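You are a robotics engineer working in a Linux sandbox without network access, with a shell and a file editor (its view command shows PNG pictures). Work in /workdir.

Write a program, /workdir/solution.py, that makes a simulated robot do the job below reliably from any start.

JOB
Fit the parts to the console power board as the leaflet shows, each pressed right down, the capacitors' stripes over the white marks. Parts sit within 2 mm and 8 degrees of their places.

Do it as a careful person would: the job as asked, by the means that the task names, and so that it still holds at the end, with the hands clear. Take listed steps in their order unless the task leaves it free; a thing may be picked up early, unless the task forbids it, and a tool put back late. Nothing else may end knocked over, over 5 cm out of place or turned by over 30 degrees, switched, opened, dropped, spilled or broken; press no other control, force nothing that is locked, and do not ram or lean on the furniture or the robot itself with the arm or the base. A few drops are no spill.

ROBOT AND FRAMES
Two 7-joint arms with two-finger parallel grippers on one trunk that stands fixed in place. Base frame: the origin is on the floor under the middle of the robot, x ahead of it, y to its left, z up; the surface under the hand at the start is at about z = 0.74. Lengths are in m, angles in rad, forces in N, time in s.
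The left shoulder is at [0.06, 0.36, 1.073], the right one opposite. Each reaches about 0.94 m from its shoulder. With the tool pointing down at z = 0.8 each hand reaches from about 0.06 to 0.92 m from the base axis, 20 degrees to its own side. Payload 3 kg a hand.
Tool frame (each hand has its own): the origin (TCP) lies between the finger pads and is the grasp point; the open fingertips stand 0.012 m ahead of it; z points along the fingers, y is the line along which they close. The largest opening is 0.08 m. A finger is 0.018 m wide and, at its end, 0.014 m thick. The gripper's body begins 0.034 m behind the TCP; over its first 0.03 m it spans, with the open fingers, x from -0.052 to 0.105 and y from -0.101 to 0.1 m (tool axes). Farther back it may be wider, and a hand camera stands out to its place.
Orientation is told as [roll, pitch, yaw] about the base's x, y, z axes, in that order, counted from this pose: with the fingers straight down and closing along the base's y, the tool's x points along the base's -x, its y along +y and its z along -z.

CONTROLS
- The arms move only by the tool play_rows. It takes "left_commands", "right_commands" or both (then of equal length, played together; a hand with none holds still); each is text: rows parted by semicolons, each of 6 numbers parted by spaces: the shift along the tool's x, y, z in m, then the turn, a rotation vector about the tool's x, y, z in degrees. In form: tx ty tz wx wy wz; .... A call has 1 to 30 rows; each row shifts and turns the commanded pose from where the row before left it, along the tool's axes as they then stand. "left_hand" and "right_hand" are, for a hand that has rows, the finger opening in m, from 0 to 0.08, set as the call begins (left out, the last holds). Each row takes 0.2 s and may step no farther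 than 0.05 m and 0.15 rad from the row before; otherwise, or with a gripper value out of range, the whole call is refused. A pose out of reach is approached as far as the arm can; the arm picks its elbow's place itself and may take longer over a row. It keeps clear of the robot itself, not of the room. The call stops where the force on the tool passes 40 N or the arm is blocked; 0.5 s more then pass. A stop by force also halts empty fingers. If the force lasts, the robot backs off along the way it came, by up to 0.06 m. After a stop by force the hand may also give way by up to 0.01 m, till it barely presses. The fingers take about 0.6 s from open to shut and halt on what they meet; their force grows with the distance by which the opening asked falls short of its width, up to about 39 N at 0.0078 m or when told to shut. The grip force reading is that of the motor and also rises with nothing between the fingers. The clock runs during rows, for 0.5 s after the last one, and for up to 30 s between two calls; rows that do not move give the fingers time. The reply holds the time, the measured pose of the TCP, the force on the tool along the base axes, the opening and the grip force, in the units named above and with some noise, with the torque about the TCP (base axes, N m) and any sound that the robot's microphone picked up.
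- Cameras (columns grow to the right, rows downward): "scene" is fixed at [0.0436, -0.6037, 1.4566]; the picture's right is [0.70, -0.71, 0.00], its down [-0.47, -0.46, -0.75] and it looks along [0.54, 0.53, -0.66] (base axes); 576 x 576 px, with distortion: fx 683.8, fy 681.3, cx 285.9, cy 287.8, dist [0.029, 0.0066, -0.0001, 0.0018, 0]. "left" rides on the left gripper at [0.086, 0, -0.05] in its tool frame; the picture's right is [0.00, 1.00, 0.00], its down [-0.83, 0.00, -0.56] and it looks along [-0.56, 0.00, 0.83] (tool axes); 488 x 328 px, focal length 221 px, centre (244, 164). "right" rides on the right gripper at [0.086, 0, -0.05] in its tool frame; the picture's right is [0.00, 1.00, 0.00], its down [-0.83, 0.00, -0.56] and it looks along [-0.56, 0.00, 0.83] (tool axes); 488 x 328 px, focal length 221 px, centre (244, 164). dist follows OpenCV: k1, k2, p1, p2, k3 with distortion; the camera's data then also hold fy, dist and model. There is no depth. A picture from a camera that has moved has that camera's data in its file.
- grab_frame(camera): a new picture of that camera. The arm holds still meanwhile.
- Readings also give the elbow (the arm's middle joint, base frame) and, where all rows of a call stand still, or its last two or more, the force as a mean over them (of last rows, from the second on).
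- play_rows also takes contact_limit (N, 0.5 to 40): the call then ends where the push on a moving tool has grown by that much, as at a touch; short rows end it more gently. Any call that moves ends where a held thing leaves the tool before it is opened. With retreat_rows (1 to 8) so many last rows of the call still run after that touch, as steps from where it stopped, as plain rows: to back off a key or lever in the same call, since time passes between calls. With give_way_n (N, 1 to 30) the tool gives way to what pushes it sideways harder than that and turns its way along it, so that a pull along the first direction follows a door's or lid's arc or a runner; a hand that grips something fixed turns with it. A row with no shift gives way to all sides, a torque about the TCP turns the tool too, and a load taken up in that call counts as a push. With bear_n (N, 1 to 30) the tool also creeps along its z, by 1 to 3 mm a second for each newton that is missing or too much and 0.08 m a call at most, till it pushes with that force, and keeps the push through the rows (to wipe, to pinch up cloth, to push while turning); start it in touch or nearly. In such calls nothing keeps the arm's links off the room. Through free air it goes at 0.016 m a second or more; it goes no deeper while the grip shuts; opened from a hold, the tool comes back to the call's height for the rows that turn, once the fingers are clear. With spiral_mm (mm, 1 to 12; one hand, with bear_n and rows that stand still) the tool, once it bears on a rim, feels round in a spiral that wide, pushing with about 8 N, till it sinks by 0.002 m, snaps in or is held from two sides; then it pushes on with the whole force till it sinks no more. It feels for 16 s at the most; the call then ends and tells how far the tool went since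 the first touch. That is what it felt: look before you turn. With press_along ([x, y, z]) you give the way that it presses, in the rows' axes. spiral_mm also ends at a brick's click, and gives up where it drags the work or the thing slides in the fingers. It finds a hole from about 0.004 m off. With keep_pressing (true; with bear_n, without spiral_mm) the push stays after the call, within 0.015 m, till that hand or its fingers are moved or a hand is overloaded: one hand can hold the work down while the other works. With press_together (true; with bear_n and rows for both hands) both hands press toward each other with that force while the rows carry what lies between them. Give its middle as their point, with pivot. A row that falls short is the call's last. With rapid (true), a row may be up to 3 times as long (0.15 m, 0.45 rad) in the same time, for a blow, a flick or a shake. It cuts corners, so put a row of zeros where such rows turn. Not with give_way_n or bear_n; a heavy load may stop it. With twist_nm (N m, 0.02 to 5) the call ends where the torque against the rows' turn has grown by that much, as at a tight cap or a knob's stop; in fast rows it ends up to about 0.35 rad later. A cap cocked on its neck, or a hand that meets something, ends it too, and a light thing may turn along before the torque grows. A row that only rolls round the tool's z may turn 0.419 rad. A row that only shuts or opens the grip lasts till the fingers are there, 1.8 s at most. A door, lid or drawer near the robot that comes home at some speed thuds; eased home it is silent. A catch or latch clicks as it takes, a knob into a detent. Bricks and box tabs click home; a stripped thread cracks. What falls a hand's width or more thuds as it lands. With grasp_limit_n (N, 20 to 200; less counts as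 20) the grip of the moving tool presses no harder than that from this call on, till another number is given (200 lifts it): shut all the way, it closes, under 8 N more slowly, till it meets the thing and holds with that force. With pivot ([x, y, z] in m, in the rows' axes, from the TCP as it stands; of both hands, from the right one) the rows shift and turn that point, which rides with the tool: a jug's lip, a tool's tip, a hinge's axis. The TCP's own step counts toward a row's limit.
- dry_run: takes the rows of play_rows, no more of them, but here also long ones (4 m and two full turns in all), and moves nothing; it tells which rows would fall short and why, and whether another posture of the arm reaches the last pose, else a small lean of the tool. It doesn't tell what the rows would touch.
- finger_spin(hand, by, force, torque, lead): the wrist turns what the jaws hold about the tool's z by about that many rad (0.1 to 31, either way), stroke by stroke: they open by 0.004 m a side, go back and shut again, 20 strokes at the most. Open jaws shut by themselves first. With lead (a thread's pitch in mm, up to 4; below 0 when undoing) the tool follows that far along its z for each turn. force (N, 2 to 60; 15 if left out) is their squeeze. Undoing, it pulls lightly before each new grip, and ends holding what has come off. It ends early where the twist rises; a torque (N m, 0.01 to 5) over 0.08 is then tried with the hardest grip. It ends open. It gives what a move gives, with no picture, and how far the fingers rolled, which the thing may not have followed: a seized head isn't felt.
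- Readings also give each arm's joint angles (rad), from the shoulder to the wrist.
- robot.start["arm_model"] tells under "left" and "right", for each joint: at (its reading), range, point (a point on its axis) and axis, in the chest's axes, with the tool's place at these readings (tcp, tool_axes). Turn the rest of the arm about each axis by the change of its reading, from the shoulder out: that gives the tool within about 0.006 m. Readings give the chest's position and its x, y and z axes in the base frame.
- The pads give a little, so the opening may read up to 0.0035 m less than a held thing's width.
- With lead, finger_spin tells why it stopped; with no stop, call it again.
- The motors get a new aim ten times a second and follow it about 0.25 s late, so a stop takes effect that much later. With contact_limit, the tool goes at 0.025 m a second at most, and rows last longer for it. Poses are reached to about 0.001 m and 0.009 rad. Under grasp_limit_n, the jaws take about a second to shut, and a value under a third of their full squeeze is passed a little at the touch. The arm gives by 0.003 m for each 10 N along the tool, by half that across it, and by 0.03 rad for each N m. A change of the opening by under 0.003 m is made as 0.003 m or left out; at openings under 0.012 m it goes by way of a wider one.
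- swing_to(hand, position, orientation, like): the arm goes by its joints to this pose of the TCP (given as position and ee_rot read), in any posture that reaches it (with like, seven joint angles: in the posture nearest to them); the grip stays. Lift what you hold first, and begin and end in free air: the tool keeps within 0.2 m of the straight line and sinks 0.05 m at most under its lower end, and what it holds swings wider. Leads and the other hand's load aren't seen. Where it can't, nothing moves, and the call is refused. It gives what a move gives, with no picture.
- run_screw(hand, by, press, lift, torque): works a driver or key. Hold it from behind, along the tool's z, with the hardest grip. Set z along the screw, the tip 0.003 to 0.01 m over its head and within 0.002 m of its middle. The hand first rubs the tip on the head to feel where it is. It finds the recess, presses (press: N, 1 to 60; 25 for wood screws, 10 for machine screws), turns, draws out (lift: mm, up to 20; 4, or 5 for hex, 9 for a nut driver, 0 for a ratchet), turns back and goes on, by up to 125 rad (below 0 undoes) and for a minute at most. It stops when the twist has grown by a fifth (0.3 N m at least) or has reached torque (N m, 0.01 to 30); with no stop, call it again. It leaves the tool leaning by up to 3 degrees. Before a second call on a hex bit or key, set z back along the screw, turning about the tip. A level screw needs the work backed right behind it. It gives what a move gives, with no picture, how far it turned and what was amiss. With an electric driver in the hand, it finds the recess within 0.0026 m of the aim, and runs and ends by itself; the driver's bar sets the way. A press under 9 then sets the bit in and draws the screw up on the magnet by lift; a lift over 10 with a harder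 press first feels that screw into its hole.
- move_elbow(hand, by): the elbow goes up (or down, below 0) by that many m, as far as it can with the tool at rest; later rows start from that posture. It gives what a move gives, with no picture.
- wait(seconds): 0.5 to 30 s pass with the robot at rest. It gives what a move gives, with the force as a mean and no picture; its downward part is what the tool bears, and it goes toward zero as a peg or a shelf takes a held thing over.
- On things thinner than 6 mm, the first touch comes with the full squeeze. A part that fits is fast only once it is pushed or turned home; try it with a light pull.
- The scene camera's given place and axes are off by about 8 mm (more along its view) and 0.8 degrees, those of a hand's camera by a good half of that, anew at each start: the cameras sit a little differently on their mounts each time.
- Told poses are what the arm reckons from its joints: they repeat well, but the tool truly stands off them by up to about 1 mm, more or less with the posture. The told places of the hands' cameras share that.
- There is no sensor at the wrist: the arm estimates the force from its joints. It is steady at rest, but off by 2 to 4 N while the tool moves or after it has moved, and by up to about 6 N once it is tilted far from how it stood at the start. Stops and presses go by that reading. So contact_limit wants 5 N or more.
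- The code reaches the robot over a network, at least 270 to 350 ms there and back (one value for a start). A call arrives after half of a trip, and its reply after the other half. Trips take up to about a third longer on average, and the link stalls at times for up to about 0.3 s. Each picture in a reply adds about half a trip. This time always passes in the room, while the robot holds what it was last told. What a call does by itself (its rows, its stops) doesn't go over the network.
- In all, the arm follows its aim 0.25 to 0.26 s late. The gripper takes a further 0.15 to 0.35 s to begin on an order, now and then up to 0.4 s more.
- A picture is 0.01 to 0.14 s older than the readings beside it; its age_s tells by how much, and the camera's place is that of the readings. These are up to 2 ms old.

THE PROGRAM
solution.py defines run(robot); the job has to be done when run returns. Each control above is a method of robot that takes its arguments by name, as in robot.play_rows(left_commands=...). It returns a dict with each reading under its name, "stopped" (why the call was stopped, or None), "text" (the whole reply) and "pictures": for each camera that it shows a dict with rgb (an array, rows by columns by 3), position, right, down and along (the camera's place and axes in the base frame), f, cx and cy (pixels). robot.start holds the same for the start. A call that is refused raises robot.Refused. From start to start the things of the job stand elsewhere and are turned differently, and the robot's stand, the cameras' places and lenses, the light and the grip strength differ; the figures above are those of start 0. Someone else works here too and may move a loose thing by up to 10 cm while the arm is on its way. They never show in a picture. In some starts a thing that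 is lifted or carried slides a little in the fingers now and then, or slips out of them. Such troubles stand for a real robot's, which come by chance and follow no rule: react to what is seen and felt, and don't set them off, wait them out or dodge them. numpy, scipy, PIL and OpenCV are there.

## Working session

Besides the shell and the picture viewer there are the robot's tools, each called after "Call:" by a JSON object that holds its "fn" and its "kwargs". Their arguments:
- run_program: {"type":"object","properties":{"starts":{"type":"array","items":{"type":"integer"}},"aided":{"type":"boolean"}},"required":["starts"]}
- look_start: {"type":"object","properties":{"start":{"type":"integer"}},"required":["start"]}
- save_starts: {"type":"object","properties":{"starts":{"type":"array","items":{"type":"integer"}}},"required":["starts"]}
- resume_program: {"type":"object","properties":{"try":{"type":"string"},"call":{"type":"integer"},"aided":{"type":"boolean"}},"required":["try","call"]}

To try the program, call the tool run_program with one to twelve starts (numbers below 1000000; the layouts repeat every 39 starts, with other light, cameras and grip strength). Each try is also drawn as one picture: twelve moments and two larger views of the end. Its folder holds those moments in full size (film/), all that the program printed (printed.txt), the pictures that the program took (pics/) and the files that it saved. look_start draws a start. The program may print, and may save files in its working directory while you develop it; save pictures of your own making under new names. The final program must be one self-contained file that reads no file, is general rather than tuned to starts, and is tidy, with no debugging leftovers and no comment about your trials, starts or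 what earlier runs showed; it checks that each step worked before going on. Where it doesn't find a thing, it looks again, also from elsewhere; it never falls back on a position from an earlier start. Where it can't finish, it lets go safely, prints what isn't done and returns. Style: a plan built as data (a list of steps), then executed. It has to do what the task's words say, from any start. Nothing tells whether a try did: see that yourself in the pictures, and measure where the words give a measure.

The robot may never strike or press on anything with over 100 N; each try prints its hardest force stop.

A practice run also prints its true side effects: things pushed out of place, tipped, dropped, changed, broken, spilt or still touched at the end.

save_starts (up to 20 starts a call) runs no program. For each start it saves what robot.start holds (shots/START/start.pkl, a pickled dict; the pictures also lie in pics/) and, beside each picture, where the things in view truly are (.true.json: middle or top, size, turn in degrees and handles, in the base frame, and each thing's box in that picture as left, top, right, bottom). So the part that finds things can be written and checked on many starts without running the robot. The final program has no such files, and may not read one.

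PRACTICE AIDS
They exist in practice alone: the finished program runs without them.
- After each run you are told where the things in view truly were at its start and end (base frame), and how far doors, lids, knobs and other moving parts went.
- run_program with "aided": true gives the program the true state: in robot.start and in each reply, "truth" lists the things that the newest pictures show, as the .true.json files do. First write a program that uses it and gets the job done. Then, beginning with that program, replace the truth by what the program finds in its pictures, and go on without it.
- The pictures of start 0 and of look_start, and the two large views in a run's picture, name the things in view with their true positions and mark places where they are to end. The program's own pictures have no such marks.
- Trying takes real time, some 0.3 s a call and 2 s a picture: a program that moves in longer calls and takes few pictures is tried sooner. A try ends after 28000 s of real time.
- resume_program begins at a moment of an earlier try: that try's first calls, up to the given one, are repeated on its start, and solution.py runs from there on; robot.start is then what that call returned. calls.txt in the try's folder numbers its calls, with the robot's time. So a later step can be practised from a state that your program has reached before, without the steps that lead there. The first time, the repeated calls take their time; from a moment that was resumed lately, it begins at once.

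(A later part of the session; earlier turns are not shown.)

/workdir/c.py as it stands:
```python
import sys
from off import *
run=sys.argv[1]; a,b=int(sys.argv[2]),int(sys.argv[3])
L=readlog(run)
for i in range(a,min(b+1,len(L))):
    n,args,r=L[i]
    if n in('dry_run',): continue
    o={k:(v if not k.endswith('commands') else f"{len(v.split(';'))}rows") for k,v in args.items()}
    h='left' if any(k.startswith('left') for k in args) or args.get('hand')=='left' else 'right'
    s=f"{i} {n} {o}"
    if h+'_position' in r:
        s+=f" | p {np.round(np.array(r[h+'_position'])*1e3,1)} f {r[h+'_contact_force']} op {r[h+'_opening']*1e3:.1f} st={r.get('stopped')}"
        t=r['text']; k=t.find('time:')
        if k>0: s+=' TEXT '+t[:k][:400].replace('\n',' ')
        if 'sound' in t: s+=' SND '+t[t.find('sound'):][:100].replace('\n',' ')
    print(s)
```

```bash
cd /workdir && cat src/65_arms.py src/60_solids.py; sed -n 262,286p src/75_grasps.py
```

```text
# --------------------------------------------------------------------------------------- arms

OPEN = 0.08
CAMERA_PLACE = np.array([0.086, 0.0, -0.05])
CAMERA_AXIS = np.array([-0.5625, 0.0, 0.8268])


class Trouble(Exception):
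    """A step did not go as planned."""


class Chain:
    """The joints of one arm, to tell beforehand what it can reach."""

    def __init__(self, model, chest):
        self.zero = np.array(model["at"])
        self.low, self.high = np.transpose(model["range"])
        self.low[3] = 0.5
        self.points = apply(chest, model["point"])
        self.axes = np.array(model["axis"]) @ chest[:3, :3].T
        self.axes /= np.linalg.norm(self.axes, axis=1, keepdims=True)
        self.home = chest @ pose(model["tcp"], frame(model["tool_axes"][2], model["tool_axes"][0]))

    def forward(self, joints):
        """The tool's pose and its Jacobian."""
        R, shift = np.eye(3), np.zeros(3)
        axes, points = np.empty((2, 7, 3))
        for i, angle in enumerate(joints - self.zero):
            axes[i], points[i] = R @ self.axes[i], R @ self.points[i] + shift
            R = R @ cv2.Rodrigues(self.axes[i] * angle)[0]
            shift = points[i] - R @ self.points[i]
        T = pose(shift, R) @ self.home
        return T, np.vstack([np.cross(axes, T[:3, 3] - points).T, axes.T])

    def follow(self, joints, path):
        """The joint angles at the end of a path of poses, or None if the arm cannot follow it."""
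        for goal in path:
            for _ in range(8):
                T, J = self.forward(joints)
                error = np.r_[goal[:3, 3] - T[:3, 3], cv2.Rodrigues(goal[:3, :3] @ T[:3, :3].T)[0].ravel()]
                if np.linalg.norm(error) < 4e-3:
                    break
                ease = np.clip(np.minimum(joints - self.low, self.high - joints) / 0.4, 0.15, 1)
                pull = -0.15 * joints * (np.arange(7) == 2)
                step = pull + ease * (J.T @ np.linalg.solve((J * ease) @ J.T + 2e-4 * np.eye(6), error - J @ pull))
                joints = np.clip(joints + step / max(1, np.abs(step).max() / 0.5), self.low + 0.06, self.high - 0.06)
            else:
                return None
        return joints

    def strain(self, joints):
        """From 0 in an easy posture to about 1 at the end of a joint's range."""
        room = np.minimum(joints - self.low, self.high - joints) / np.r_[np.full(6, 0.5), 0.25]
        return np.sum(np.clip(1 - room, 0, 1) ** 2) + max(0.0, abs(joints[2]) - 0.8)


def yaw_and_lean(T):
    """A tool's orientation as a turn about the vertical (degrees) and a lean (rotation vector)."""
    axis = np.cross(-Z, T[:3, 2])
    lean = axis * np.arctan2(np.linalg.norm(axis), -T[2, 2]) / max(np.linalg.norm(axis), 1e-9)
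    level = cv2.Rodrigues(-lean)[0] @ T[:3, :3] @ FINGERS_DOWN
    return np.degrees(np.arctan2(level[1, 0], level[0, 0])), lean


def nearest_turn(angle, near):
    return near + (angle - near + 180) % 360 - 180


def yaw_change(start, goal):
    return nearest_turn(yaw_and_lean(goal)[0] - yaw_and_lean(start)[0], 0)


def straight(start, goal, stride=0.035, twist=7.0):
    """Poses along the straight way to a goal, the start left out."""
    count = int(max(1, np.ceil(distance(start, goal) / stride), np.ceil(angle_between(start, goal) / twist)))
    return [between(start, goal, (i + 1) / count) for i in range(count)]


def sweep(start, goal, yaw, stride=0.035, twist=7.0):
    """Poses along the straight way to a goal on which the tool turns by that many degrees about the vertical."""
    (first, lean), (_, last_lean) = yaw_and_lean(start), yaw_and_lean(goal)
    turning = np.hypot(yaw, np.degrees(np.linalg.norm(last_lean - lean)))
    count = int(max(1, np.ceil(distance(start, goal) / stride), np.ceil(turning / twist)))
    return [pose(start[:3, 3] + share * (goal[:3, 3] - start[:3, 3]),
                 cv2.Rodrigues(lean + share * (last_lean - lean))[0] @ pointing(first + share * yaw))
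            for share in np.arange(1, count + 1) / count]


class Arm:
    """One arm: its newest readings, its aim, its camera's calibration and what it holds."""

    def __init__(self, hand, start):
        self.hand = hand
        self.side = SIDE[hand]
        self.chain = Chain(start["arm_model"][hand], pose(start["chest position"], np.transpose(start["chest axes"])))
        self.park = pose((0.50, 0.45 * self.side, 1.01), pointing())
        self.offset = np.zeros(3)   # of the tool from where the readings put it
        self.card = None
        self.load = None            # the part that it holds, posed in the tool frame
        self.span = OPEN            # the opening at which the fingers met that part
        self.misses = 0             # moves that went wrong since it took that part
        self.mishaps = []           # poses at which a move went wrong
        self.read(start)
        self.aim = self.tool
        picture = start["pictures"][hand]
        self.eye = inverse(self.tool) @ pose(picture["position"], frame(picture["along"], picture["right"]))
        self.rest = self.chain.follow(self.joints, straight(self.tool, self.park))

    def read(self, reply):
        rotation = Rotation.from_euler("xyz", reply[f"{self.hand}_ee_rot"]).as_matrix() @ FINGERS_DOWN
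        self.tool = pose(reply[f"{self.hand}_position"] + self.offset, rotation)
        self.joints = np.array(reply[f"{self.hand}_joint angles"])
        self.opening = reply[f"{self.hand}_opening"]
        self.force = np.array(reply[f"{self.hand}_contact_force"])

    def solids(self):
        """The hand with its load, in the tool frame."""
        hand = HAND_BODY + finger_solids(self.opening)
        return hand + part_solids(self.load.name).at(self.load.pose) if self.load else hand

    def bearing(self, T):
        x, y, _ = T[:3, 3] - self.chain.points[0]
        return np.degrees(np.arctan2(y, x))

    def ways_round(self, joints, start, goal):
        """The turns about the vertical by which the tool can get to a goal, easiest first: (strain, degrees, joints)."""
        short, ways = yaw_change(start, goal), []
        for yaw in (short, short - np.copysign(360, short)):
            wrist = joints[6] + self.side * np.radians(yaw - self.bearing(goal) + self.bearing(start))
            if self.chain.low[6] - 0.8 < wrist < self.chain.high[6] + 0.8:
                end = self.chain.follow(joints, sweep(start, goal, yaw, 0.12, 25))
                ways += [] if end is None else [(self.chain.strain(end), yaw, end)]
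        return sorted(ways, key=lambda way: way[0] + 0.0005 * abs(way[1]))

    def strain_at(self, goal):
        """How awkward a pose is for this arm; infinite if it is out of reach or too far on the other's side."""
        across = -self.side * apply(goal, -0.1 * Z)[1]
        if across > 0.22:
            return np.inf
        joints = self.rest.copy()
        joints[0] -= self.side * np.radians(self.bearing(goal) - self.bearing(self.park))
        ways = self.ways_round(joints, self.chain.forward(joints)[0], goal)
        return ways[0][0] + 2 * max(0.0, across) if ways else np.inf

    def bad_luck(self, goal):
        """How often something went wrong at about this pose."""
        return sum(distance(T, goal) < 0.075 and angle_between(T, goal) < 11 for T in self.mishaps)

    def rows(self, path):
        """A path from the present aim in the robot's notation."""
        steps = (to_vector(inverse(last) @ goal) for last, goal in zip([self.aim, *path], path))
        text = "; ".join(" ".join(f"{value:.6f}" for value in (*step[:3], *np.degrees(step[3:]))) for step in steps)
        return {f"{self.hand}_commands": text}


class Rig:
    """The robot: moves along lists of poses, works the fingers and takes pictures."""

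    def __init__(self, robot):
        self.robot = robot
        self.arms = {hand: Arm(hand, robot.start) for hand in HANDS}
        self.missing = None         # the name of a part that went missing, and where it was last known to be

    def other(self, arm):
        return self.arms[OTHER[arm.hand]]

    def take(self, reply):
        for arm in self.arms.values():
            arm.read(reply)
            if distance(arm.tool, arm.aim) > 6 * MM or angle_between(arm.tool, arm.aim) > 2.5:
                arm.aim = arm.tool
        for arm in self.arms.values():
            if arm.load and arm.opening < 0.5 * arm.span:
                self.missing = arm.load.name, arm.tool[:3, 3]
                arm.load, arm.aim = None, arm.tool
                raise Trouble(f"the part slipped out of the {arm.hand} hand")
        return reply

    def play(self, arm, path, opening=None, **options):
        """Send the tool through the poses, one row each, and return the last reply."""
        if opening is not None:
            options[f"{arm.hand}_hand"] = float(np.clip(opening, 0, OPEN))
        for first in range(0, len(path), 30):
            rows, arm.aim = arm.rows(path[first:first + 30]), path[first:first + 30][-1]
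            try:
                reply = self.take(self.robot.play_rows(**rows, **options))
            except self.robot.Refused as refusal:
                arm.aim = arm.tool
                raise Trouble(f"the robot refused a move: {refusal}") from refusal
            if reply["stopped"] or "bear_n" in options or arm.aim is arm.tool:
                arm.aim = arm.tool
                break
        return reply

    def can_follow(self, arm, path):
        text = self.robot.dry_run(**arm.rows(path[::-int(np.ceil(len(path) / 30))][::-1]))["text"]
        if text != "every row is in reach": trace("  dry:", text[text.find("("):][:150])  # DBG
        return "would" not in text

    def unwind(self, arm):
        """Bring an arm that stands at its parking place back into its easy posture."""
        if np.abs(arm.joints - arm.rest).max() > 0.35:
            with suppress(self.robot.Refused):
                self.take(self.robot.swing_to(hand=arm.hand, position=list(arm.park[:3, 3]), orientation=[0, 0, 0],
                                              like=list(arm.rest)))
                arm.aim = arm.tool

    def move(self, arm, path, opening=None, **options):
        """Follow a path through free air and make sure that the tool got to its end."""
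        reply = self.play(arm, [*path, path[-1]], opening, **options)
        if reply["stopped"]:
            raise Trouble(f"the {arm.hand} arm was stopped: {reply['stopped']}")
        if distance(arm.tool, path[-1]) > 6 * MM or angle_between(arm.tool, path[-1]) > 2.5:
            raise Trouble(f"the {arm.hand} arm fell short of its goal")

    def slide(self, arm, goal, stride=0.01, **options):
        self.move(arm, straight(arm.aim, goal, stride), **options)

    def settle(self, arm, goal):
        """Take out what friction in the joints has left between the tool and a pose close by."""
        for _ in range(2):
            if distance(arm.tool, goal) > 0.6 * MM or angle_between(arm.tool, goal) > 0.5:
                before = to_vector(inverse(goal) @ arm.tool)  # DBG
                arm.aim = arm.tool
                self.play(arm, [goal])
                trace("    settle", before * [1e3, 1e3, 1e3, 57, 57, 57], to_vector(inverse(goal) @ arm.tool) * [1e3, 1e3, 1e3, 57, 57, 57])  # DBG

    def grip(self, arm, opening):
        """Set the fingers and wait until they are there."""
        self.play(arm, [arm.aim] * 5, opening)

    def look(self, arm, even_out=True):
        picture = self.robot.grab_frame(camera=arm.hand)["pictures"][arm.hand]
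        view = View(arm.hand, picture["rgb"], np.array([picture["f"], picture["cx"], picture["cy"]]),
                    arm.tool @ arm.eye, arm.tool, arm.opening)
        view.hidden = finger_nearness(view, view.tool, view.opening)
        if arm.card is not None:
            view.colours = balanced(view.rgb, arm.card, even_out)
        return view


def viewpoint(target, away, rotation):
    """The tool pose, so turned, at which its camera looks straight at a point from that far away."""
    return pose(target - rotation @ (CAMERA_PLACE + away * CAMERA_AXIS), rotation)

# --------------------------------------------------------------------------------- clearances

FAR = 30 * MM


@dataclass
class Solids:
    """Boxes, and cylinders about their own z axis, for checking clearances."""
    centres: np.ndarray
    axes: np.ndarray
    halves: np.ndarray
    round: np.ndarray

    def __add__(self, other):
        return Solids(*(np.concatenate(pair) for pair in zip(vars(self).values(), vars(other).values())))

    def __getitem__(self, index):
        return Solids(*(column[index] for column in vars(self).values()))

    def at(self, poses):
        """The solids at one pose, or at each of several."""
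        poses = np.reshape(poses, (-1, 1, 4, 4))
        centres = (poses[..., :3, :3] @ self.centres[..., None])[..., 0] + poses[..., :3, 3]
        return Solids(centres.reshape(-1, 3), (poses[..., :3, :3] @ self.axes).reshape(-1, 3, 3),
                      np.tile(self.halves, (len(poses), 1)), np.tile(self.round, len(poses)))

    def extent(self, direction):
        """The least and the greatest reach of all the solids along a direction."""
        middles, spans = self.centres @ direction, self.reach(np.reshape(direction, (1, 3)))[:, 0]
        return np.min(middles - spans), np.max(middles + spans)

    def reach(self, directions):
        """How far each solid reaches from its centre along each of its directions."""
        spans = np.abs(directions @ self.axes) * self.halves[:, None]
        return np.where(self.round[:, None], np.hypot(spans[..., 0], spans[..., 1]) + spans[..., 2], spans.sum(-1))


def solid(x, y, z, round=False):
    """One solid from its extents in mm; a side given as one number reaches that far both ways."""
    ends = np.array([(-side, side) if np.isscalar(side) else side for side in (x, y, z)]) * MM
    return Solids(ends.mean(1)[None], np.eye(3)[None], np.diff(ends).T / 2, np.array([round]))


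NOTHING = solid(0, 0, 0)[:0]


def gaps(moving, poses, fixed, far=FAR):
    """For each pose of the moving solids, a lower bound of their distance to the fixed ones, `far` at most."""
    placed = moving.at(poses)
    if not len(placed.round):
        return np.zeros(0)
    spans = placed.reach(np.eye(3))
    low, high = (placed.centres - spans).min(0) - far, (placed.centres + spans).max(0) + far
    fixed = fixed[np.all(np.abs(fixed.centres - (low + high) / 2) < fixed.reach(np.eye(3)) + (high - low) / 2, 1)]
    result = np.full(len(placed.round), far)
    apart = np.abs(placed.centres[:, None] - fixed.centres)
    apart -= spans[:, None] + fixed.reach(np.eye(3))
    first, second = np.nonzero(apart.max(-1) < far)
    for start in range(0, len(first), 4000):
        a, b = placed[first[start:start + 4000]], fixed[second[start:start + 4000]]
        offset = (b.centres - a.centres)[:, None]
        own, other = a.axes.transpose(0, 2, 1), b.axes.transpose(0, 2, 1)
        radial = [offset - np.sum(offset * axes[:, 2:], -1, keepdims=True) * axes[:, 2:] for axes in (own, other)]
        directions = np.concatenate([own, other, *radial, np.cross(own[:, :, None], other[:, None]).reshape(-1, 9, 3)], 1)
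        length = np.linalg.norm(directions, axis=-1)
        spaces = np.abs(np.sum(directions * offset, -1)) - a.reach(directions) - b.reach(directions)
        spaces = np.where(length > 1e-4, spaces / np.maximum(length, 1e-4), -1)
        np.minimum.at(result, first[start:start + 4000], spaces.max(1))
    return result.reshape(-1, len(moving.round)).min(1)


HAND_BODY = (solid(21, 101, (-97, -34)) + solid((-52, -22), 15, (-80, -45))
             + solid((72, 106), 15, (-78, -47)) + solid((20, 75), 15, (-88, -58))
             + solid(45, 45, (-230, -97), round=True) + solid(22, 101, (-140, -97)))


@cache
def finger_solids(opening, narrowest=None, spare=0.0):
    """The room that the fingers take at one opening, or on their way to a narrower one; `spare` widens them."""
    outer, inner = opening / MM / 2, (opening if narrowest is None else narrowest) / MM / 2
    fingers = NOTHING
    for side in (1, -1):
        for half, start, end, z in ((8.8, 0, 14.4, (-6, 12)), (9.5, 0, 20.3, (-16, -6)), (10.5, 6, 26, (-34, -16))):
            fingers += solid(half + spare / MM, sorted((side * (inner + start), side * (outer + end))), z)
    return fingers


@cache
def part_solids(name, with_pins=True):
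    kind = KINDS[name]
    body = solid(kind.size[0] / 2, kind.size[1] / 2, (0, kind.size[2]), kind.round)
    bounds = np.abs(body.centres) + body.halves + 1e-6
    for flat in (solid(*sides) for sides in kind.flats):
        if np.any(np.abs(flat.centres) + flat.halves > bounds):
            body += flat
    (x0, y0), (x1, y1) = np.min(kind.pins, 0) - 0.8, np.max(kind.pins, 0) + 0.8
    return body + solid((x0, x1), (y0, y1), (-PIN_LENGTH, 0)) if with_pins else body
        """The best way to shove a part to where it can be taken: (cost, arm, tool pose, opening, shift)."""
        obstacles, body = self.bench.obstacles(part), part_solids(part.name)
        floor, raised = body.at(part.pose).extent(Z)[0], shifted(part.pose, 2 * MM * Z)
        tightest = min(0.0, gaps(body, raised, obstacles)[0]) - 1 * MM
        best = (np.inf, None, None, None, None)
        for heading, penalty in push_headings(part):
            ways = {opening_and_sides: pushers(part, heading, *opening_and_sides) for opening_and_sides in PUSHING_TIPS}
            for step in range(23):
                shift = step * 5 * MM * turn(Z, heading) @ X
                if (penalty + 0.1 * step > best[0] or gaps(body, shifted(raised, shift), obstacles)[0] < tightest
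                        or (step and not self.bench.is_safe(part.middle + shift, floor))):
                    break
                for key, (poses, costs) in ways.items():
                    free = gaps(HAND_BODY + finger_solids(key[0]), pose(shift) @ poses, obstacles, 3 * MM) > 2 * MM
                    ways[key] = poses[free], costs[free]
                left = [(cost, T, key[0]) for key, way in ways.items() for T, cost in zip(*way)]
                if step % 3 == 1 and step > 1:
                    for (cost, T, opening), arm in itertools.product(sorted(left, key=lambda way: way[0]), self.arms):
                        if (strain := arm.strain_at(T) + arm.strain_at(shifted(T, shift)) + 0.8 * arm.bad_luck(T)) < 1.5:
                            cost += penalty + 0.1 * step + strain + self.cost_after(part, shift)
                            best = min(best, (cost, arm, T, opening, shift), key=lambda option: option[0])
                            break
        return best

    def cost_after(self, part, shift):
```

```bash
cd /workdir && export OMP_NUM_THREADS=1 OPENBLAS_NUM_THREADS=1; cat pv.py; cat tr.sh; ./tr.sh 020_start65 285 60 | cut -c1-220; python pv.py 020_start65 330 332 334
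```

```text
# pv.py RUN call...: show the pictures of these calls (or the next picture after)
from off import *
L=readlog(sys.argv[1]); ims=[]
for c in map(int,sys.argv[2:]):
    while L[c][0]!='grab_frame': c+=1
    cam=L[c][1]['camera']; im=cv2.imdecode(L[c][2]['pictures'][cam]['rgb'],1)[...,::-1]
    im=cv2.rotate((255*(im/255.)**0.8).astype(np.uint8),cv2.ROTATE_180); cv2.putText(im,f'{c} {cam}',(3,14),0,0.5,(0,255,255)); ims.append(im)
sheet(ims,2 if len(ims)<5 else 3)
#!/bin/sh
# tr.sh RUN [from] [count]
grep -v -E "spot|^  |^$" /workdir/runs/$1/trace.txt | sed -e 's/np.float64//g; s/array//g; s/ cpu[0-9]*//; s/  */ /g' | awk -v f=${2:-0} '{split(substr($1,2),a," "); if (a[1]+0>=f) print}' | head -${3:-40} | cut -c1-170
[290 513s] ends 569 252 had 0 now 317
[290 513s] review copper choke [742.3 190.16 759.21] [0.04 1. 0.01] 264 0.35 False 999
[290 513s] fetch L1 inf None None
[290 513s] or 7.8 (True, ((-14.999999999999998), ([ 0., -0., 0.])), (0.035), (0.049))
[290 513s] push would cost 9.2
[293 528s] hover [-0.24 0.32 0.07] 0.6 240 0.34
[295 531s] settle [-0.1 0.02 0.63 -0.29 -0.04 -0.25] [ 0.06 -0.13 -0.57 0.11 0.24 0.26]
[296 533s] close in [-0.24 -0.54 -0.07]
[297 535s] grip 31.0 of 35.0
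[298 537s] draw out [-0.8 0.1 -2. ] 0.1 4.8
[299 539s] set down 0.0 [-29. -75. 10.59] ((180.0), ([ 0., -0., 0.]))
[303 555s] reply: stopped in row 5 (left hand): the force on the tool changed by as much as was asked; the commanded pose now li []
[314 578s] TROUBLE the part is not where it was
[314 578s] search round copper choke [549.67 38.34 748.25]
[326 600s] combed []
[326 600s] search table copper choke
[367 667s] combed []
[367 667s] combed []
[367 667s] search table copper choke
[407 748s] combed []
[407 748s] combed []
[407 748s] search table copper choke
[448 832s] combed []
[448 832s] combed []
[448 832s] search table copper choke
[490 918s] combed []
[490 918s] combed []
[490 918s] search table copper choke
[531 1000s] combed []
[531 1000s] combed []
[531 1000s] search table copper choke
[572 1084s] combed []
[572 1084s] combed []
[572 1084s] search table copper choke
[613 1166s] combed []
[613 1166s] combed []
[613 1166s] search table copper choke
[653 1246s] combed []
[653 1246s] combed []
[653 1246s] search table copper choke
[694 1330s] combed []
[694 1330s] combed []
[694 1330s] search table copper choke
[736 1416s] combed []
[736 1416s] combed []
[736 1416s] search table copper choke
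[778 1499s] combed []
[778 1499s] combed []
[778 1499s] search table copper choke
[819 1583s] combed []
[819 1583s] combed []
[819 1583s] search table copper choke
[860 1666s] combed []
[860 1666s] combed []
[860 1666s] search table copper choke
[900 1747s] combed []
[900 1747s] combed []
[900 1747s] search table copper choke
[941 1831s] combed []
[941 1831s] combed []
```

View /workdir/v/a.png

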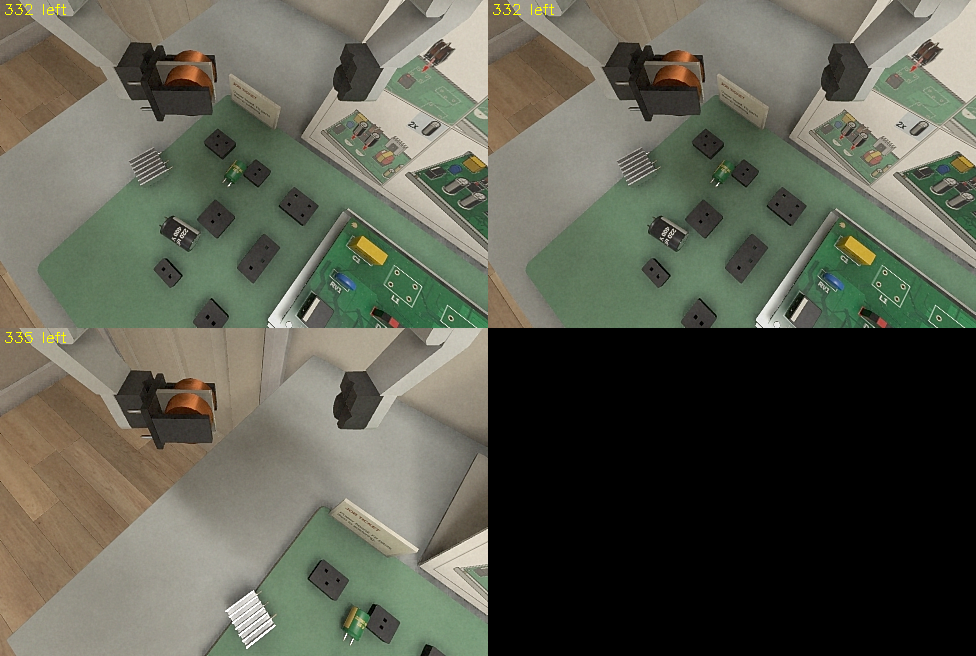

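```bash
cd /workdir && python c.py 020_start65 288 316 | cut -c1-260; cat src/20_models.py | sed -n 1,199p
```

```text
289 play_rows {'left_commands': '16rows', 'left_hand': 0.08} | p [703.9 229.1 820.8] f [1.4, 1.8, 0.6] op 79.5 st=None
290 grab_frame {'camera': 'left'}
292 play_rows {'left_commands': '11rows', 'left_hand': 0.049} | p [743.4 193.1 810.5] f [0.4, 1.0, -0.2] op 49.6 st=None
293 grab_frame {'camera': 'left'}
294 play_rows {'left_commands': '4rows'} | p [743.  193.4 789.5] f [0.4, 1.3, 0.1] op 49.6 st=None
295 play_rows {'left_commands': '1rows'} | p [742.8 193.3 790.7] f [0.5, 0.6, -0.4] op 49.6 st=None
296 play_rows {'left_commands': '5rows', 'contact_limit': 7.0} | p [743.  192.8 766.2] f [1.0, 0.2, 1.3] op 49.6 st=None
297 play_rows {'left_commands': '5rows', 'left_hand': 0.0} | p [742.7 193.1 766.4] f [-0.2, 0.6, 0.8] op 31.0 st=None
298 play_rows {'left_commands': '3rows'} | p [742.6 193.4 770.8] f [0.2, 0.3, -0.7] op 31.0 st=None
299 play_rows {'left_commands': '7rows'} | p [742.4 193.4 826.4] f [-0.7, 1.0, 1.3] op 31.0 st=None
301 play_rows {'left_commands': '28rows'} | p [548.8  36.1 806.3] f [0.3, 0.0, -1.0] op 26.1 st=None
302 play_rows {'left_commands': '4rows'} | p [548.5  35.7 777.8] f [0.9, 0.6, -1.4] op 24.9 st=None
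303 play_rows {'left_commands': '5rows', 'contact_limit': 7.0} | p [548.4  35.3 766.7] f [1.8, 1.0, 0.3] op 24.9 st=stopped in row 5 (left hand): the force on the tool changed by as much as was asked; the commanded pose now lies on the row's line, as far along
304 play_rows {'left_commands': '5rows', 'left_hand': 0.047} | p [548.4  35.3 766.6] f [1.8, 0.8, -0.4] op 46.7 st=None
305 play_rows {'left_commands': '6rows'} | p [548.3  35.7 811.5] f [0.1, 1.6, -0.8] op 46.7 st=None
307 play_rows {'left_commands': '27rows', 'left_hand': 0.08} | p [ 499.3  450.3 1009.5] f [0.0, 1.7, 0.8] op 79.8 st=None
308 swing_to {'hand': 'left', 'position': [np.float64(0.5), np.float64(0.45), np.float64(1.01)], 'orientation': [0, 0, 0], 'like': [np.float64(-0.0650496643259945), np.float64(-0.2190464659835536), np.float64(-0.13629009474839554), np.float64(2.482689490157891
310 play_rows {'right_commands': '17rows', 'right_hand': 0.08} | p [559.6  42.2 818.1] f [1.2, -1.3, -0.2] op 80.0 st=None
311 grab_frame {'camera': 'right'}
313 play_rows {'right_commands': '17rows', 'right_hand': 0.08} | p [543.4  44.3 818.4] f [0.6, 0.5, 0.1] op 80.0 st=None
314 grab_frame {'camera': 'right'}
316 play_rows {'right_commands': '21rows', 'right_hand': 0.08} | p [ 501.1 -449.7 1010.1] f [1.6, 1.1, -0.7] op 80.0 st=None

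# -------------------------------------------------------------------------- shapes of things

# Colour of each material beside the mat, and how much darker or brighter it may show.
MATERIALS = {
    "mat": ((0.78, 1.00, 0.75), 0.55, 1.2),
    "table": ((1.10, 1.10, 1.08), 0.6, 1.2),
    "black": ((0.50, 0.48, 0.49), 0.3, 1.4),
    "white": ((1.65, 1.60, 1.45), 0.5, 1.15),
    "metal": ((1.35, 1.33, 1.28), 0.4, 1.5),
    "pin": ((1.40, 1.35, 1.18), 0.55, 1.5),
    "mirror": ((1.10, 1.20, 1.05), 0.5, 1.6),
    "yellow": ((1.50, 1.22, 0.25), 0.5, 1.25),
    "gold": ((1.25, 1.10, 0.50), 0.5, 1.25),
    "red": ((1.35, 0.38, 0.35), 0.5, 1.25),
    "copper": ((1.05, 0.45, 0.15), 0.45, 1.3),
    "brown": ((1.15, 0.80, 0.50), 0.5, 1.2),
    "blue": ((0.35, 0.70, 1.25), 0.45, 1.25),
    "green": ((0.36, 0.80, 0.42), 0.45, 1.25),
    "stripe": ((1.30, 1.30, 1.20), 0.5, 1.25),
    "white print": ((0.90, 0.88, 0.85), 0.5, 1.3),
    "gold print": ((0.75, 0.92, 0.45), 0.5, 1.25),
    "grey": ((1.00, 0.99, 0.94), 0.1, 2.2),
    "finger": ((1.30, 1.30, 1.30), 0.35, 1.5),
}
PIN_LENGTH = 7.0


def prism(axis, outline, low, high, material, top=None, smooth=False):
    """Faces of a convex prism; the outline runs anticlockwise in the two axes after `axis`.

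    A face is (corners, material, group); the faces of a group are taken to shade alike."""
    outline = np.asarray(outline, float)
    lower, upper = (np.roll(np.column_stack([np.full(len(outline), h), outline]), axis, 1) for h in (low, high))
    faces = [(upper, top or material, None), (lower[::-1], material, None)]
    for i in range(len(outline)):
        corners = np.array([lower[i - 1], lower[i], upper[i], upper[i - 1]])
        faces.append((corners, material, "round" if smooth else None))
    return faces


def box(x, y, z, material, top=None):
    """Faces of a box; a side given as one number reaches that far both ways."""
    (x0, x1), (y0, y1), (z0, z1) = ((-s, s) if np.isscalar(s) else s for s in (x, y, z))
    return prism(2, [(x0, y0), (x1, y0), (x1, y1), (x0, y1)], z0, z1, material, top)


def ring(radius, count, centre=(0, 0)):
    arc = 2 * np.pi * (np.arange(count) + 0.5) / count
    return np.add(centre, radius * np.column_stack([np.cos(arc), np.sin(arc)]))


def rounded(half_a, half_b, radius, centre=(0, 0)):
    corners = ring(radius * 1.03, 12)
    return corners + np.sign(corners) * (half_a - radius, half_b - radius) + centre


def sleeve_print(radius, middle, spread, low, high, material):
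    """A patch on the side of an upright can, `spread` degrees to both sides of `middle`."""
    arc = np.radians(np.linspace(middle - spread, middle + spread, 7))
    rim = (radius + 0.1) * np.column_stack([np.cos(arc), np.sin(arc)])
    return [(np.array([[*a, low], [*b, low], [*b, high], [*a, high]]), material, f"print {middle}")
            for a, b in zip(rim, rim[1:])]


def can(radius, height, sleeve, stripe, text, second_line):
    band = sleeve_print(radius, -90, 32, 0.135 * height, height, stripe)
    fold = [(np.vstack([corners[[3, 2]], corners[[2, 3]] * (0.7, 0.7, 1)]) + 0.2 * Z, stripe, None) for corners, _, _ in band]
    lines = [face for middle in (0, 180) for spread, low in ((49, 0.58), (second_line, 0.41))
             for face in sleeve_print(radius, middle, spread, low * height, (low + 0.13) * height, text)]
    return (prism(2, ring(radius, 24), 0, height, sleeve, smooth=True)
            + prism(2, ring(0.8 * radius, 12), height, height + 0.1, "mirror")[:1] + band + fold + lines)


class Shape:
    """Faces made ready for drawing."""

    def __init__(self, faces):
        self.corners = np.vstack([corners for corners, _, _ in faces]) * MM
        ends = np.cumsum([len(corners) for corners, _, _ in faces])
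        self.spans = list(zip(np.r_[0, ends[:-1]], ends))
        normals = np.array([np.cross(c[1] - c[0], c[2] - c[1]) for c, _, _ in faces], float)
        self.normals = normals / np.linalg.norm(normals, axis=1, keepdims=True)
        self.anchors = self.corners[[first for first, _ in self.spans]]
        keys = [(material, group or tuple(np.round(normal, 1) + 0))
                for (_, material, group), normal in zip(faces, self.normals)]
        groups = list(dict.fromkeys(keys))
        self.labels = np.array([groups.index(key) + 1 for key in keys])
        self.materials = [material for material, _ in groups]


@dataclass
class Kind:
    """One kind of part: the size of its body, its pins and its looks."""
    size: tuple
    pins: tuple
    faces: list
    distinct: float                 # the share of its outline that it usually explains in a picture
    round: bool = False
    either_way: bool = False        # it looks and fits the same after half a turn
    ribbed: bool = False            # its ribs show even where its colour is that of the table
    flats: tuple = None             # the boxes whose sides the fingers meet, closing along x and along y

    def __post_init__(self):
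        self.flats = self.flats or ((self.size[0] / 2, self.size[1] / 2, (0, self.size[2])),) * 2
        legs = [(corners, material, "round") for pin in self.pins for corners, material, _ in
                prism(2, ring(0.8, 6, pin), 0.4 - PIN_LENGTH, 0, "pin")]
        self.shape, self.body = Shape(self.faces + legs), Shape(self.faces)
        self.middle = np.array([0, 0, self.size[2] / 2]) * MM


KINDS = {
    "output connector": Kind(
        (12, 26, 14), ((0, -8), (0, 0), (0, 8)),
        box(5.9, 12.7, (0, 14), "white") + box((5.9, 8), 3.8, (6, 11.5), "brown")
        + box(3.1, 10.5, (14, 14.1), "black")[:1], 0.55,
        flats=(((-6, 8), 3.8, (6, 11.5)), (6, 13, (0, 14)))),
    "mains connector": Kind(
        (18, 24, 16), ((5, -7), (5, 7), (-5, 0)),
        box(8.6, 11.6, (0, 15.7), "black") + box((-8.2, -4.2), 10.8, (15.7, 15.9), "white")[:1], 0.3),
    "film capacitor": Kind(
        (26, 11, 19), ((-11.25, 0), (11.25, 0)),
        box(13, 5.5, (0, 19), "yellow"), 0.6, either_way=True),
    "disc varistor": Kind(
        (18, 6, 20), ((-5, 0), (5, 0)),
        prism(1, ring(9, 16, (11, 0)), -2, 2, "blue", smooth=True)
        + prism(1, ring(7.8, 16, (11, 0)), -3, 3, "blue", smooth=True)
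        + box(7, 2, (0, 5), "blue"), 0.4,
        either_way=True, flats=((9, 2, (3, 15)), (6.5, 3, (5, 19)))),
    "bridge rectifier": Kind(
        (22, 6, 19), ((-7.5, 0), (-2.5, 0), (2.5, 0), (7.5, 0)),
        prism(1, [(0, -11), (15, -11), (19, -7), (19, 11), (0, 11)], -2.5, 2.5, "black")
        + box((-6.5, -0.5), 2.2, (18.9, 19.1), "red"), 0.12,
        flats=((11, 2.5, (0, 15)), (11, 2.5, (0, 19)))),
    "copper choke": Kind(
        (26, 20, 25), ((-9, -6.5), (-9, 6.5), (9, -6.5), (9, 6.5)),
        box(13, 10, (0, 2.5), "black") + box((-12, -9.5), 7, (2.5, 24), "black")
        + box((9.5, 12), 7, (2.5, 24), "black") + box(1.2, 10, (2.5, 25), "white")
        + prism(0, ring(9, 16, (0, 14)), -9.5, 9.5, "copper", smooth=True), 0.4,
        either_way=True, flats=((12, 7, (0, 24)), (2, 10, (0, 25)))),
    "transformer": Kind(
        (34, 30, 28), ((-13, -11), (-13, 11), (13, -5), (13, 5)),
        box(17, 15, (0, 3), "black") + prism(2, rounded(16, 10.5, 4), 3, 24, "red", smooth=True)
        + box(6, 15, (3, 28), "yellow") + box((-13.5, -9), 6.5, (23.9, 24.1), "white"), 0.48,
        flats=((16, 7, (3, 24)), (6, 15, (0, 28)))),
    "small capacitor": Kind(
        (16, 16, 25), ((0, -3.75), (0, 3.75)),
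        can(8, 25, "green", "gold", "gold print", 28), 0.2, round=True),
    "transistor heat sink": Kind(
        (36, 14, 32), ((-12.5, 0), (12.5, 0), (0, -4.5)),
        box(18, (-2, 1), (0, 32), "metal") + box(6, (-7, -2), (3, 19), "black")
        + [face for x in np.linspace(-17.3, 17.3, 7) for face in box((x - 0.7, x + 0.7), (1, 9), (0, 32), "metal")], 0.4,
        ribbed=True, flats=((18, (-2, 9), (0, 32)), (18, (-7, 9), (0, 32)))),
    "large capacitor": Kind(
        (22, 22, 36), ((0, -5), (0, 5)),
        can(11, 36, "black", "stripe", "white print", 41), 0.22, round=True),
}

# The footprints printed on the board, from the middle of its upper face.
PLACES = {
    "J2": ("output connector", (99, 2)),
    "J1": ("mains connector", (-96, -34)),
    "C1": ("film capacitor", (-88, 40)),
    "RV1": ("disc varistor", (-90, 4)),
    "D1": ("bridge rectifier", (-44, 2)),
    "L1": ("copper choke", (-44, 38)),
    "T1": ("transformer", (26, -4)),
    "C4": ("small capacitor", (68, 36)),
    "C5": ("small capacitor", (68, 2)),
    "C6": ("small capacitor", (68, -32)),
    "Q1": ("transistor heat sink", (12, 42)),
    "C2": ("large capacitor", (-54, -34)),
    "C3": ("large capacitor", (-16, -34)),
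}


# The tray, from the middle of its mat: its foam pads (middle, size) and the ticket on it.
TRAY_HALF = np.array([0.33, 0.15])
MAT_THICKNESS, PAD_HEIGHT, BOARD_HEIGHT = 8 * MM, 9 * MM, 18 * MM
PADS = [((-280, 80), (32, 26)), ((-220, 80), (24, 24)), ((-160, 80), (34, 28)), ((160, 80), (24, 24)),
        ((220, 80), (19, 34)), ((-220, 10), (30, 30)), ((-160, 10), (22, 44)), ((160, 10), (42, 38)),
        ((220, 10), (30, 30)), ((-220, -60), (26, 14)), ((-160, -60), (24, 24)), ((160, -60), (30, 14)),
        ((220, -60), (34, 22))]
BOARD_HALF = np.array([0.119, 0.069])


def finger_shape(opening):
    """Both fingers in the tool frame."""
    tip = [(-6, -8.7), (9.3, -8.7), (12, -6), (12, 6), (9.3, 8.7), (-6, 8.7)]
    faces = []
    for side in (1, -1):
        gap = opening / MM / 2
        for low, high, material in ((0, 8.6, "black"), (8.6, 14.3, "finger")):
            faces += prism(1, tip, *sorted(side * (gap + y) for y in (low, high)), material)
        for outline, half in (([(19, -26), (26, -26), (14.5, -6), (8, -6)], 9.5),
                              ([(13, -40), (26, -40), (26, -26), (13, -26)], 10.5)):
            faces += prism(0, ((np.array(outline) + (gap, 0)) * (side, 1))[::side], -half, half, "finger")
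    return Shape(faces)
```

```bash
cd /workdir && export OMP_NUM_THREADS=1 OPENBLAS_NUM_THREADS=1; grep -H -A4 -E "  or [0-9.]+ \(True" runs/01[5-9]*/trace.txt runs/02*/trace.txt | grep -E " or |push|grip" | sed -e 's/np.float64//g; s/array//g; s/ cpu[0-9]*//; s/  */ /g' | cut -c1-170 | head -70; cat t42.py
```

```text
runs/019_start17/trace.txt:[633 1175s] or 7.6 (True, ((-1.724076897881937e-14), ([ 0., 0., -0.])), (0.034), (0.048))
runs/019_start17/trace.txt-[633 1175s] push would cost 11.9
runs/019_start22/trace.txt:[532 973s] or 8.5 (True, ((-30.00000000000001), ([-0., -0., 0.])), (0.032), (0.046))
runs/019_start22/trace.txt-[532 973s] push would cost 12.6
runs/019_start27/trace.txt:[285 507s] or 11.0 (True, ((105.00000000000001), ([-0.25, -0.07, 0. ])), (0.03), (0.04))
runs/019_start27/trace.txt-[285 507s] push would cost 2.1
runs/019_start27/trace.txt-[285 507s] push right [-19.99 -0.48 0. ] ((1.3734142812168748), ([ 0., -0., 0.])) 0.0
runs/019_start37/trace.txt:[522 1017s] or 7.6 (True, ((-9.05723232217971e-16), ([ 0., 0., -0.])), (0.033), (0.047))
runs/019_start37/trace.txt-[522 1017s] push would cost 3.4
runs/019_start37/trace.txt-[522 1017s] push right [ -8.07 -94.66 0. ] ((-4.8746838816807845), ([ 0., -0., 0.])) 0.0
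runs/019_start6/trace.txt:[308 588s] or 6.9 (True, ((-1.3563477366414147e-15), ([ 0., -0., 0.])), (0.034), (0.048))
runs/019_start6/trace.txt-[308 588s] push would cost inf
runs/019_start7/trace.txt:[210 378s] or 9.2 (True, ((15.000000000000002), ([ 0.2 , 0.05, -0. ])), (0.028), (0.042))
runs/019_start7/trace.txt-[210 378s] push would cost 4.3
runs/019_start7/trace.txt-[210 378s] push right [19.45 4.65 0. ] ((13.443048570333408), ([ 0.06, -0.25, 0. ])) 0.0
runs/019_start7/trace.txt:[664 1344s] or 9.8 (True, ((165.0), ([-0.07, -0.25, 0. ])), (0.034), (0.044000000000000004))
runs/019_start7/trace.txt-[664 1344s] push would cost 11.4
runs/020_start47/trace.txt:[540 1060s] or 9.3 (True, ((29.99999999999998), ([-0., -0., 0.])), (0.033), (0.037000000000000005))
runs/020_start47/trace.txt-[540 1060s] push would cost 6.8
runs/020_start47/trace.txt-[540 1060s] push right [ 37.54 -70.65 0. ] ((23.94269278813811), ([ 0.58, -0. , 0. ])) 0.0
runs/020_start47/trace.txt:[553 1097s] or 7.9 (True, ((14.999999999999998), ([ 0., -0., 0.])), (0.034), (0.048))
runs/020_start47/trace.txt-[553 1097s] push would cost 8.2
runs/020_start47/trace.txt:[761 1525s] or 8.8 (True, ((14.999999999999996), ([-0.14, 0.51, 0. ])), (0.044), (0.054))
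runs/020_start47/trace.txt-[761 1525s] push would cost 2.3
runs/020_start47/trace.txt-[761 1525s] push left [ 3.63 34.81 0. ] ((-95.94875408172881), ([ 0.03, 0.26, -0. ])) 0.08
runs/020_start54/trace.txt:[551 1164s] or 8.6 (True, ((-14.999999999999986), ([-0.07, -0.25, 0. ])), (0.033), (0.047))
runs/020_start54/trace.txt-[551 1164s] push would cost inf
runs/020_start55/trace.txt:[202 374s] or 7.6 (True, ((30.000000000000036), ([-0., 0., 0.])), (0.028), (0.042))
runs/020_start55/trace.txt-[202 374s] push would cost 5.5
runs/020_start55/trace.txt-[202 374s] push right [-11.82 -32.94 0. ] ((-109.74478665241293), ([ 0., -0., 0.])) 0.08
runs/020_start55/trace.txt:[567 1146s] or 7.8 (True, ((30.00000000000001), ([ 0.13, -0.23, 0. ])), (0.033), (0.047))
runs/020_start55/trace.txt-[567 1146s] push would cost inf
runs/020_start59/trace.txt:[299 528s] or 7.5 (True, ((-30.000000000000043), ([ 0., -0., 0.])), (0.033), (0.047))
runs/020_start59/trace.txt-[299 528s] push would cost inf
runs/020_start59/trace.txt:[558 1085s] or 8.1 (True, ((-14.999999999999993), ([ 0., 0., -0.])), (0.034), (0.048))
runs/020_start59/trace.txt-[558 1085s] push would cost 4.4
runs/020_start59/trace.txt-[558 1085s] push right [ 1.32 -94.99 0. ] ((0.7970321450249547), ([ 0., -0., 0.])) 0.0
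runs/020_start64/trace.txt:[444 828s] or 7.3 (True, ((-14.999999999999986), ([-0., 0., 0.])), (0.033), (0.043000000000000003))
runs/020_start64/trace.txt-[444 828s] push would cost 5.9
runs/020_start64/trace.txt-[444 828s] push right [ -6.56 -18.89 0. ] ((-19.13494506109813), ([ 0., -0., 0.])) 0.0
runs/020_start65/trace.txt:[290 513s] or 7.8 (True, ((-14.999999999999998), ([ 0., -0., 0.])), (0.035), (0.049))
runs/020_start65/trace.txt-[290 513s] push would cost 9.2
from off import *
core.trace=lambda *a:0
run,call,place=sys.argv[1],int(sys.argv[2]),sys.argv[3]
st=readlog(run)[0][2]; arms=[Arm(h,st) for h in HANDS]
tag,c,V,th=[k for k in kept(run,['review']) if k[1]==call][0]
B=th['bench']; part=B.candidates(PLACES[place][0])[0] if len(sys.argv)<5 else min(B.loose,key=lambda p:np.linalg.norm(p.middle-th['before'].middle))
part=B.review(V,part)
P=Planner(B,arms,place,2.5)
print(part.pose, apply(inverse(B.tray),part.middle)*1e3, (inverse(B.tray)@B.leaflet)[:3,3]*1e3)
ob=B.obstacles(part)
for sh,m in((False,1.4e-3),(True,0)):
    G=table_grasps(part,sh); R=with_room(G,part.pose,ob,PICK_PLAYS,m)
    print(len(G),len(R),[len(within_reach(a,R,part.pose)) for a in arms])
body=part_solids(part.name); floor,raised=body.at(part.pose).extent(Z)[0],shifted(part.pose,2*MM*Z)
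print('tight',gaps(body,raised,ob))
for h,pen in push_headings(part):
    print(round(h),pen,[round(gaps(body,shifted(raised,s*5*MM*turn(Z,h)@X),ob)[0]*1e3,1) for s in range(0,10)])
    for k in PUSHING_TIPS:
        poses,costs=pushers(part,h,*k); free=gaps(HAND_BODY+finger_solids(k[0]),poses,ob,3*MM)>2*MM
        print('    ',len(poses),free.sum(),[round(min([a.strain_at(T) for T in poses[free][::10]],default=9),2) for a in arms], round(P.cost_after(part,.05*turn(Z,h)@X),1))
t0=time.time(); c,a,g=P.snatch(part); print('snatch',c,a and a.hand,g and (yaw_and_lean(part.pose@g.pose),g.width,g.opening,((part.pose@g.pose)[:3,3]-part.middle)*1e3),time.time()-t0)
t0=time.time(); c,a,T,o,sh=P.push(part); print('push',c,a and (a.hand,yaw_and_lean(T),o,sh),time.time()-t0)
```

```bash
cd /workdir && export OMP_NUM_THREADS=1 OPENBLAS_NUM_THREADS=1; ./tr.sh 020_start67 470 70 | grep -v -E "spin|ends"; python pv.py 020_start67 480 483 567 572
```

```text
[470 896s] mark Q1 [ 0.57 -0.09] 0.89 0.15
[470 896s] mark C3 [ 0.38 -0.02] 0.95 0.13
[470 896s] mark C6 [ 0.55 -0.11] 0.95 0.12
[470 896s] board moved [ 0.52 -0.05 -0.06] 3
[470 896s] FITTED C4
[483 927s] review small capacitor [593.84 252.26 746.44] [ 0.88 0.47 -0.07] 98 0.22 False 86
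[483 927s] fetch C6 inf None None
[483 927s] or inf None
[483 927s] push would cost inf
[483 927s] TROUBLE the small capacitor cannot be got at
[494 963s] review small capacitor [593.87 253.38 747.85] [ 0.85 0.53 -0.02] 111 0.24 False 91
[494 963s] fetch C6 inf None None
[494 963s] or inf None
[494 963s] push would cost 3.5
[494 963s] push left [31.35 56.94 0. ] ((151.1602604714077), ([ 0., -0., 0.])) 0.08
[494 963s] TROUBLE no clear way for the left hand
[504 996s] review small capacitor [593.81 253.44 747.48] [0.85 0.53 0.01] 106 0.24 False 87
[504 996s] fetch C6 inf None None
[504 996s] or inf None
[504 996s] push would cost inf
[504 996s] TROUBLE the small capacitor cannot be got at
[514 1029s] review small capacitor [594.39 253.38 747.44] [0.86 0.51 0. ] 115 0.25 False 90
[514 1029s] fetch C6 inf None None
[514 1029s] or inf None
[514 1029s] push would cost inf
[514 1029s] TROUBLE the small capacitor cannot be got at
[524 1061s] review small capacitor [594.06 253.62 747.2 ] [0.83 0.56 0.01] 114 0.26 False 73
[524 1061s] fetch C6 inf None None
[524 1061s] or inf None
[524 1061s] push would cost inf
[524 1061s] TROUBLE the small capacitor cannot be got at
[535 1100s] review small capacitor [594.03 253.14 747.81] [ 0.84 0.53 -0.03] 115 0.25 False 104
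[535 1100s] fetch C6 inf None None
[535 1100s] or inf None
[535 1100s] push would cost 9.4
[535 1100s] push left [ 9.98 17.33 0. ] ((150.05771250914012), ([ 0., -0., 0.])) 0.08
[535 1100s] TROUBLE no clear way for the left hand
[545 1135s] review small capacitor [593.86 253.43 747.31] [0.86 0.52 0.01] 111 0.25 False 74
[545 1135s] fetch C6 inf None None
[545 1135s] or inf None
[545 1135s] push would cost inf
[545 1135s] TROUBLE the small capacitor cannot be got at
[555 1166s] review small capacitor [594.31 253.21 747.17] [ 0.88 0.48 -0. ] 110 0.24 False 51
[555 1166s] fetch C6 inf None None
[555 1166s] or inf None
[555 1166s] push would cost inf
[555 1166s] TROUBLE the small capacitor cannot be got at
[568 1204s] review small capacitor [593.89 253.33 747.41] [0.81 0.58 0.02] 118 0.27 False 99
[568 1204s] fetch C6 inf None None
[568 1204s] or inf None
[568 1204s] push would cost 9.6
```

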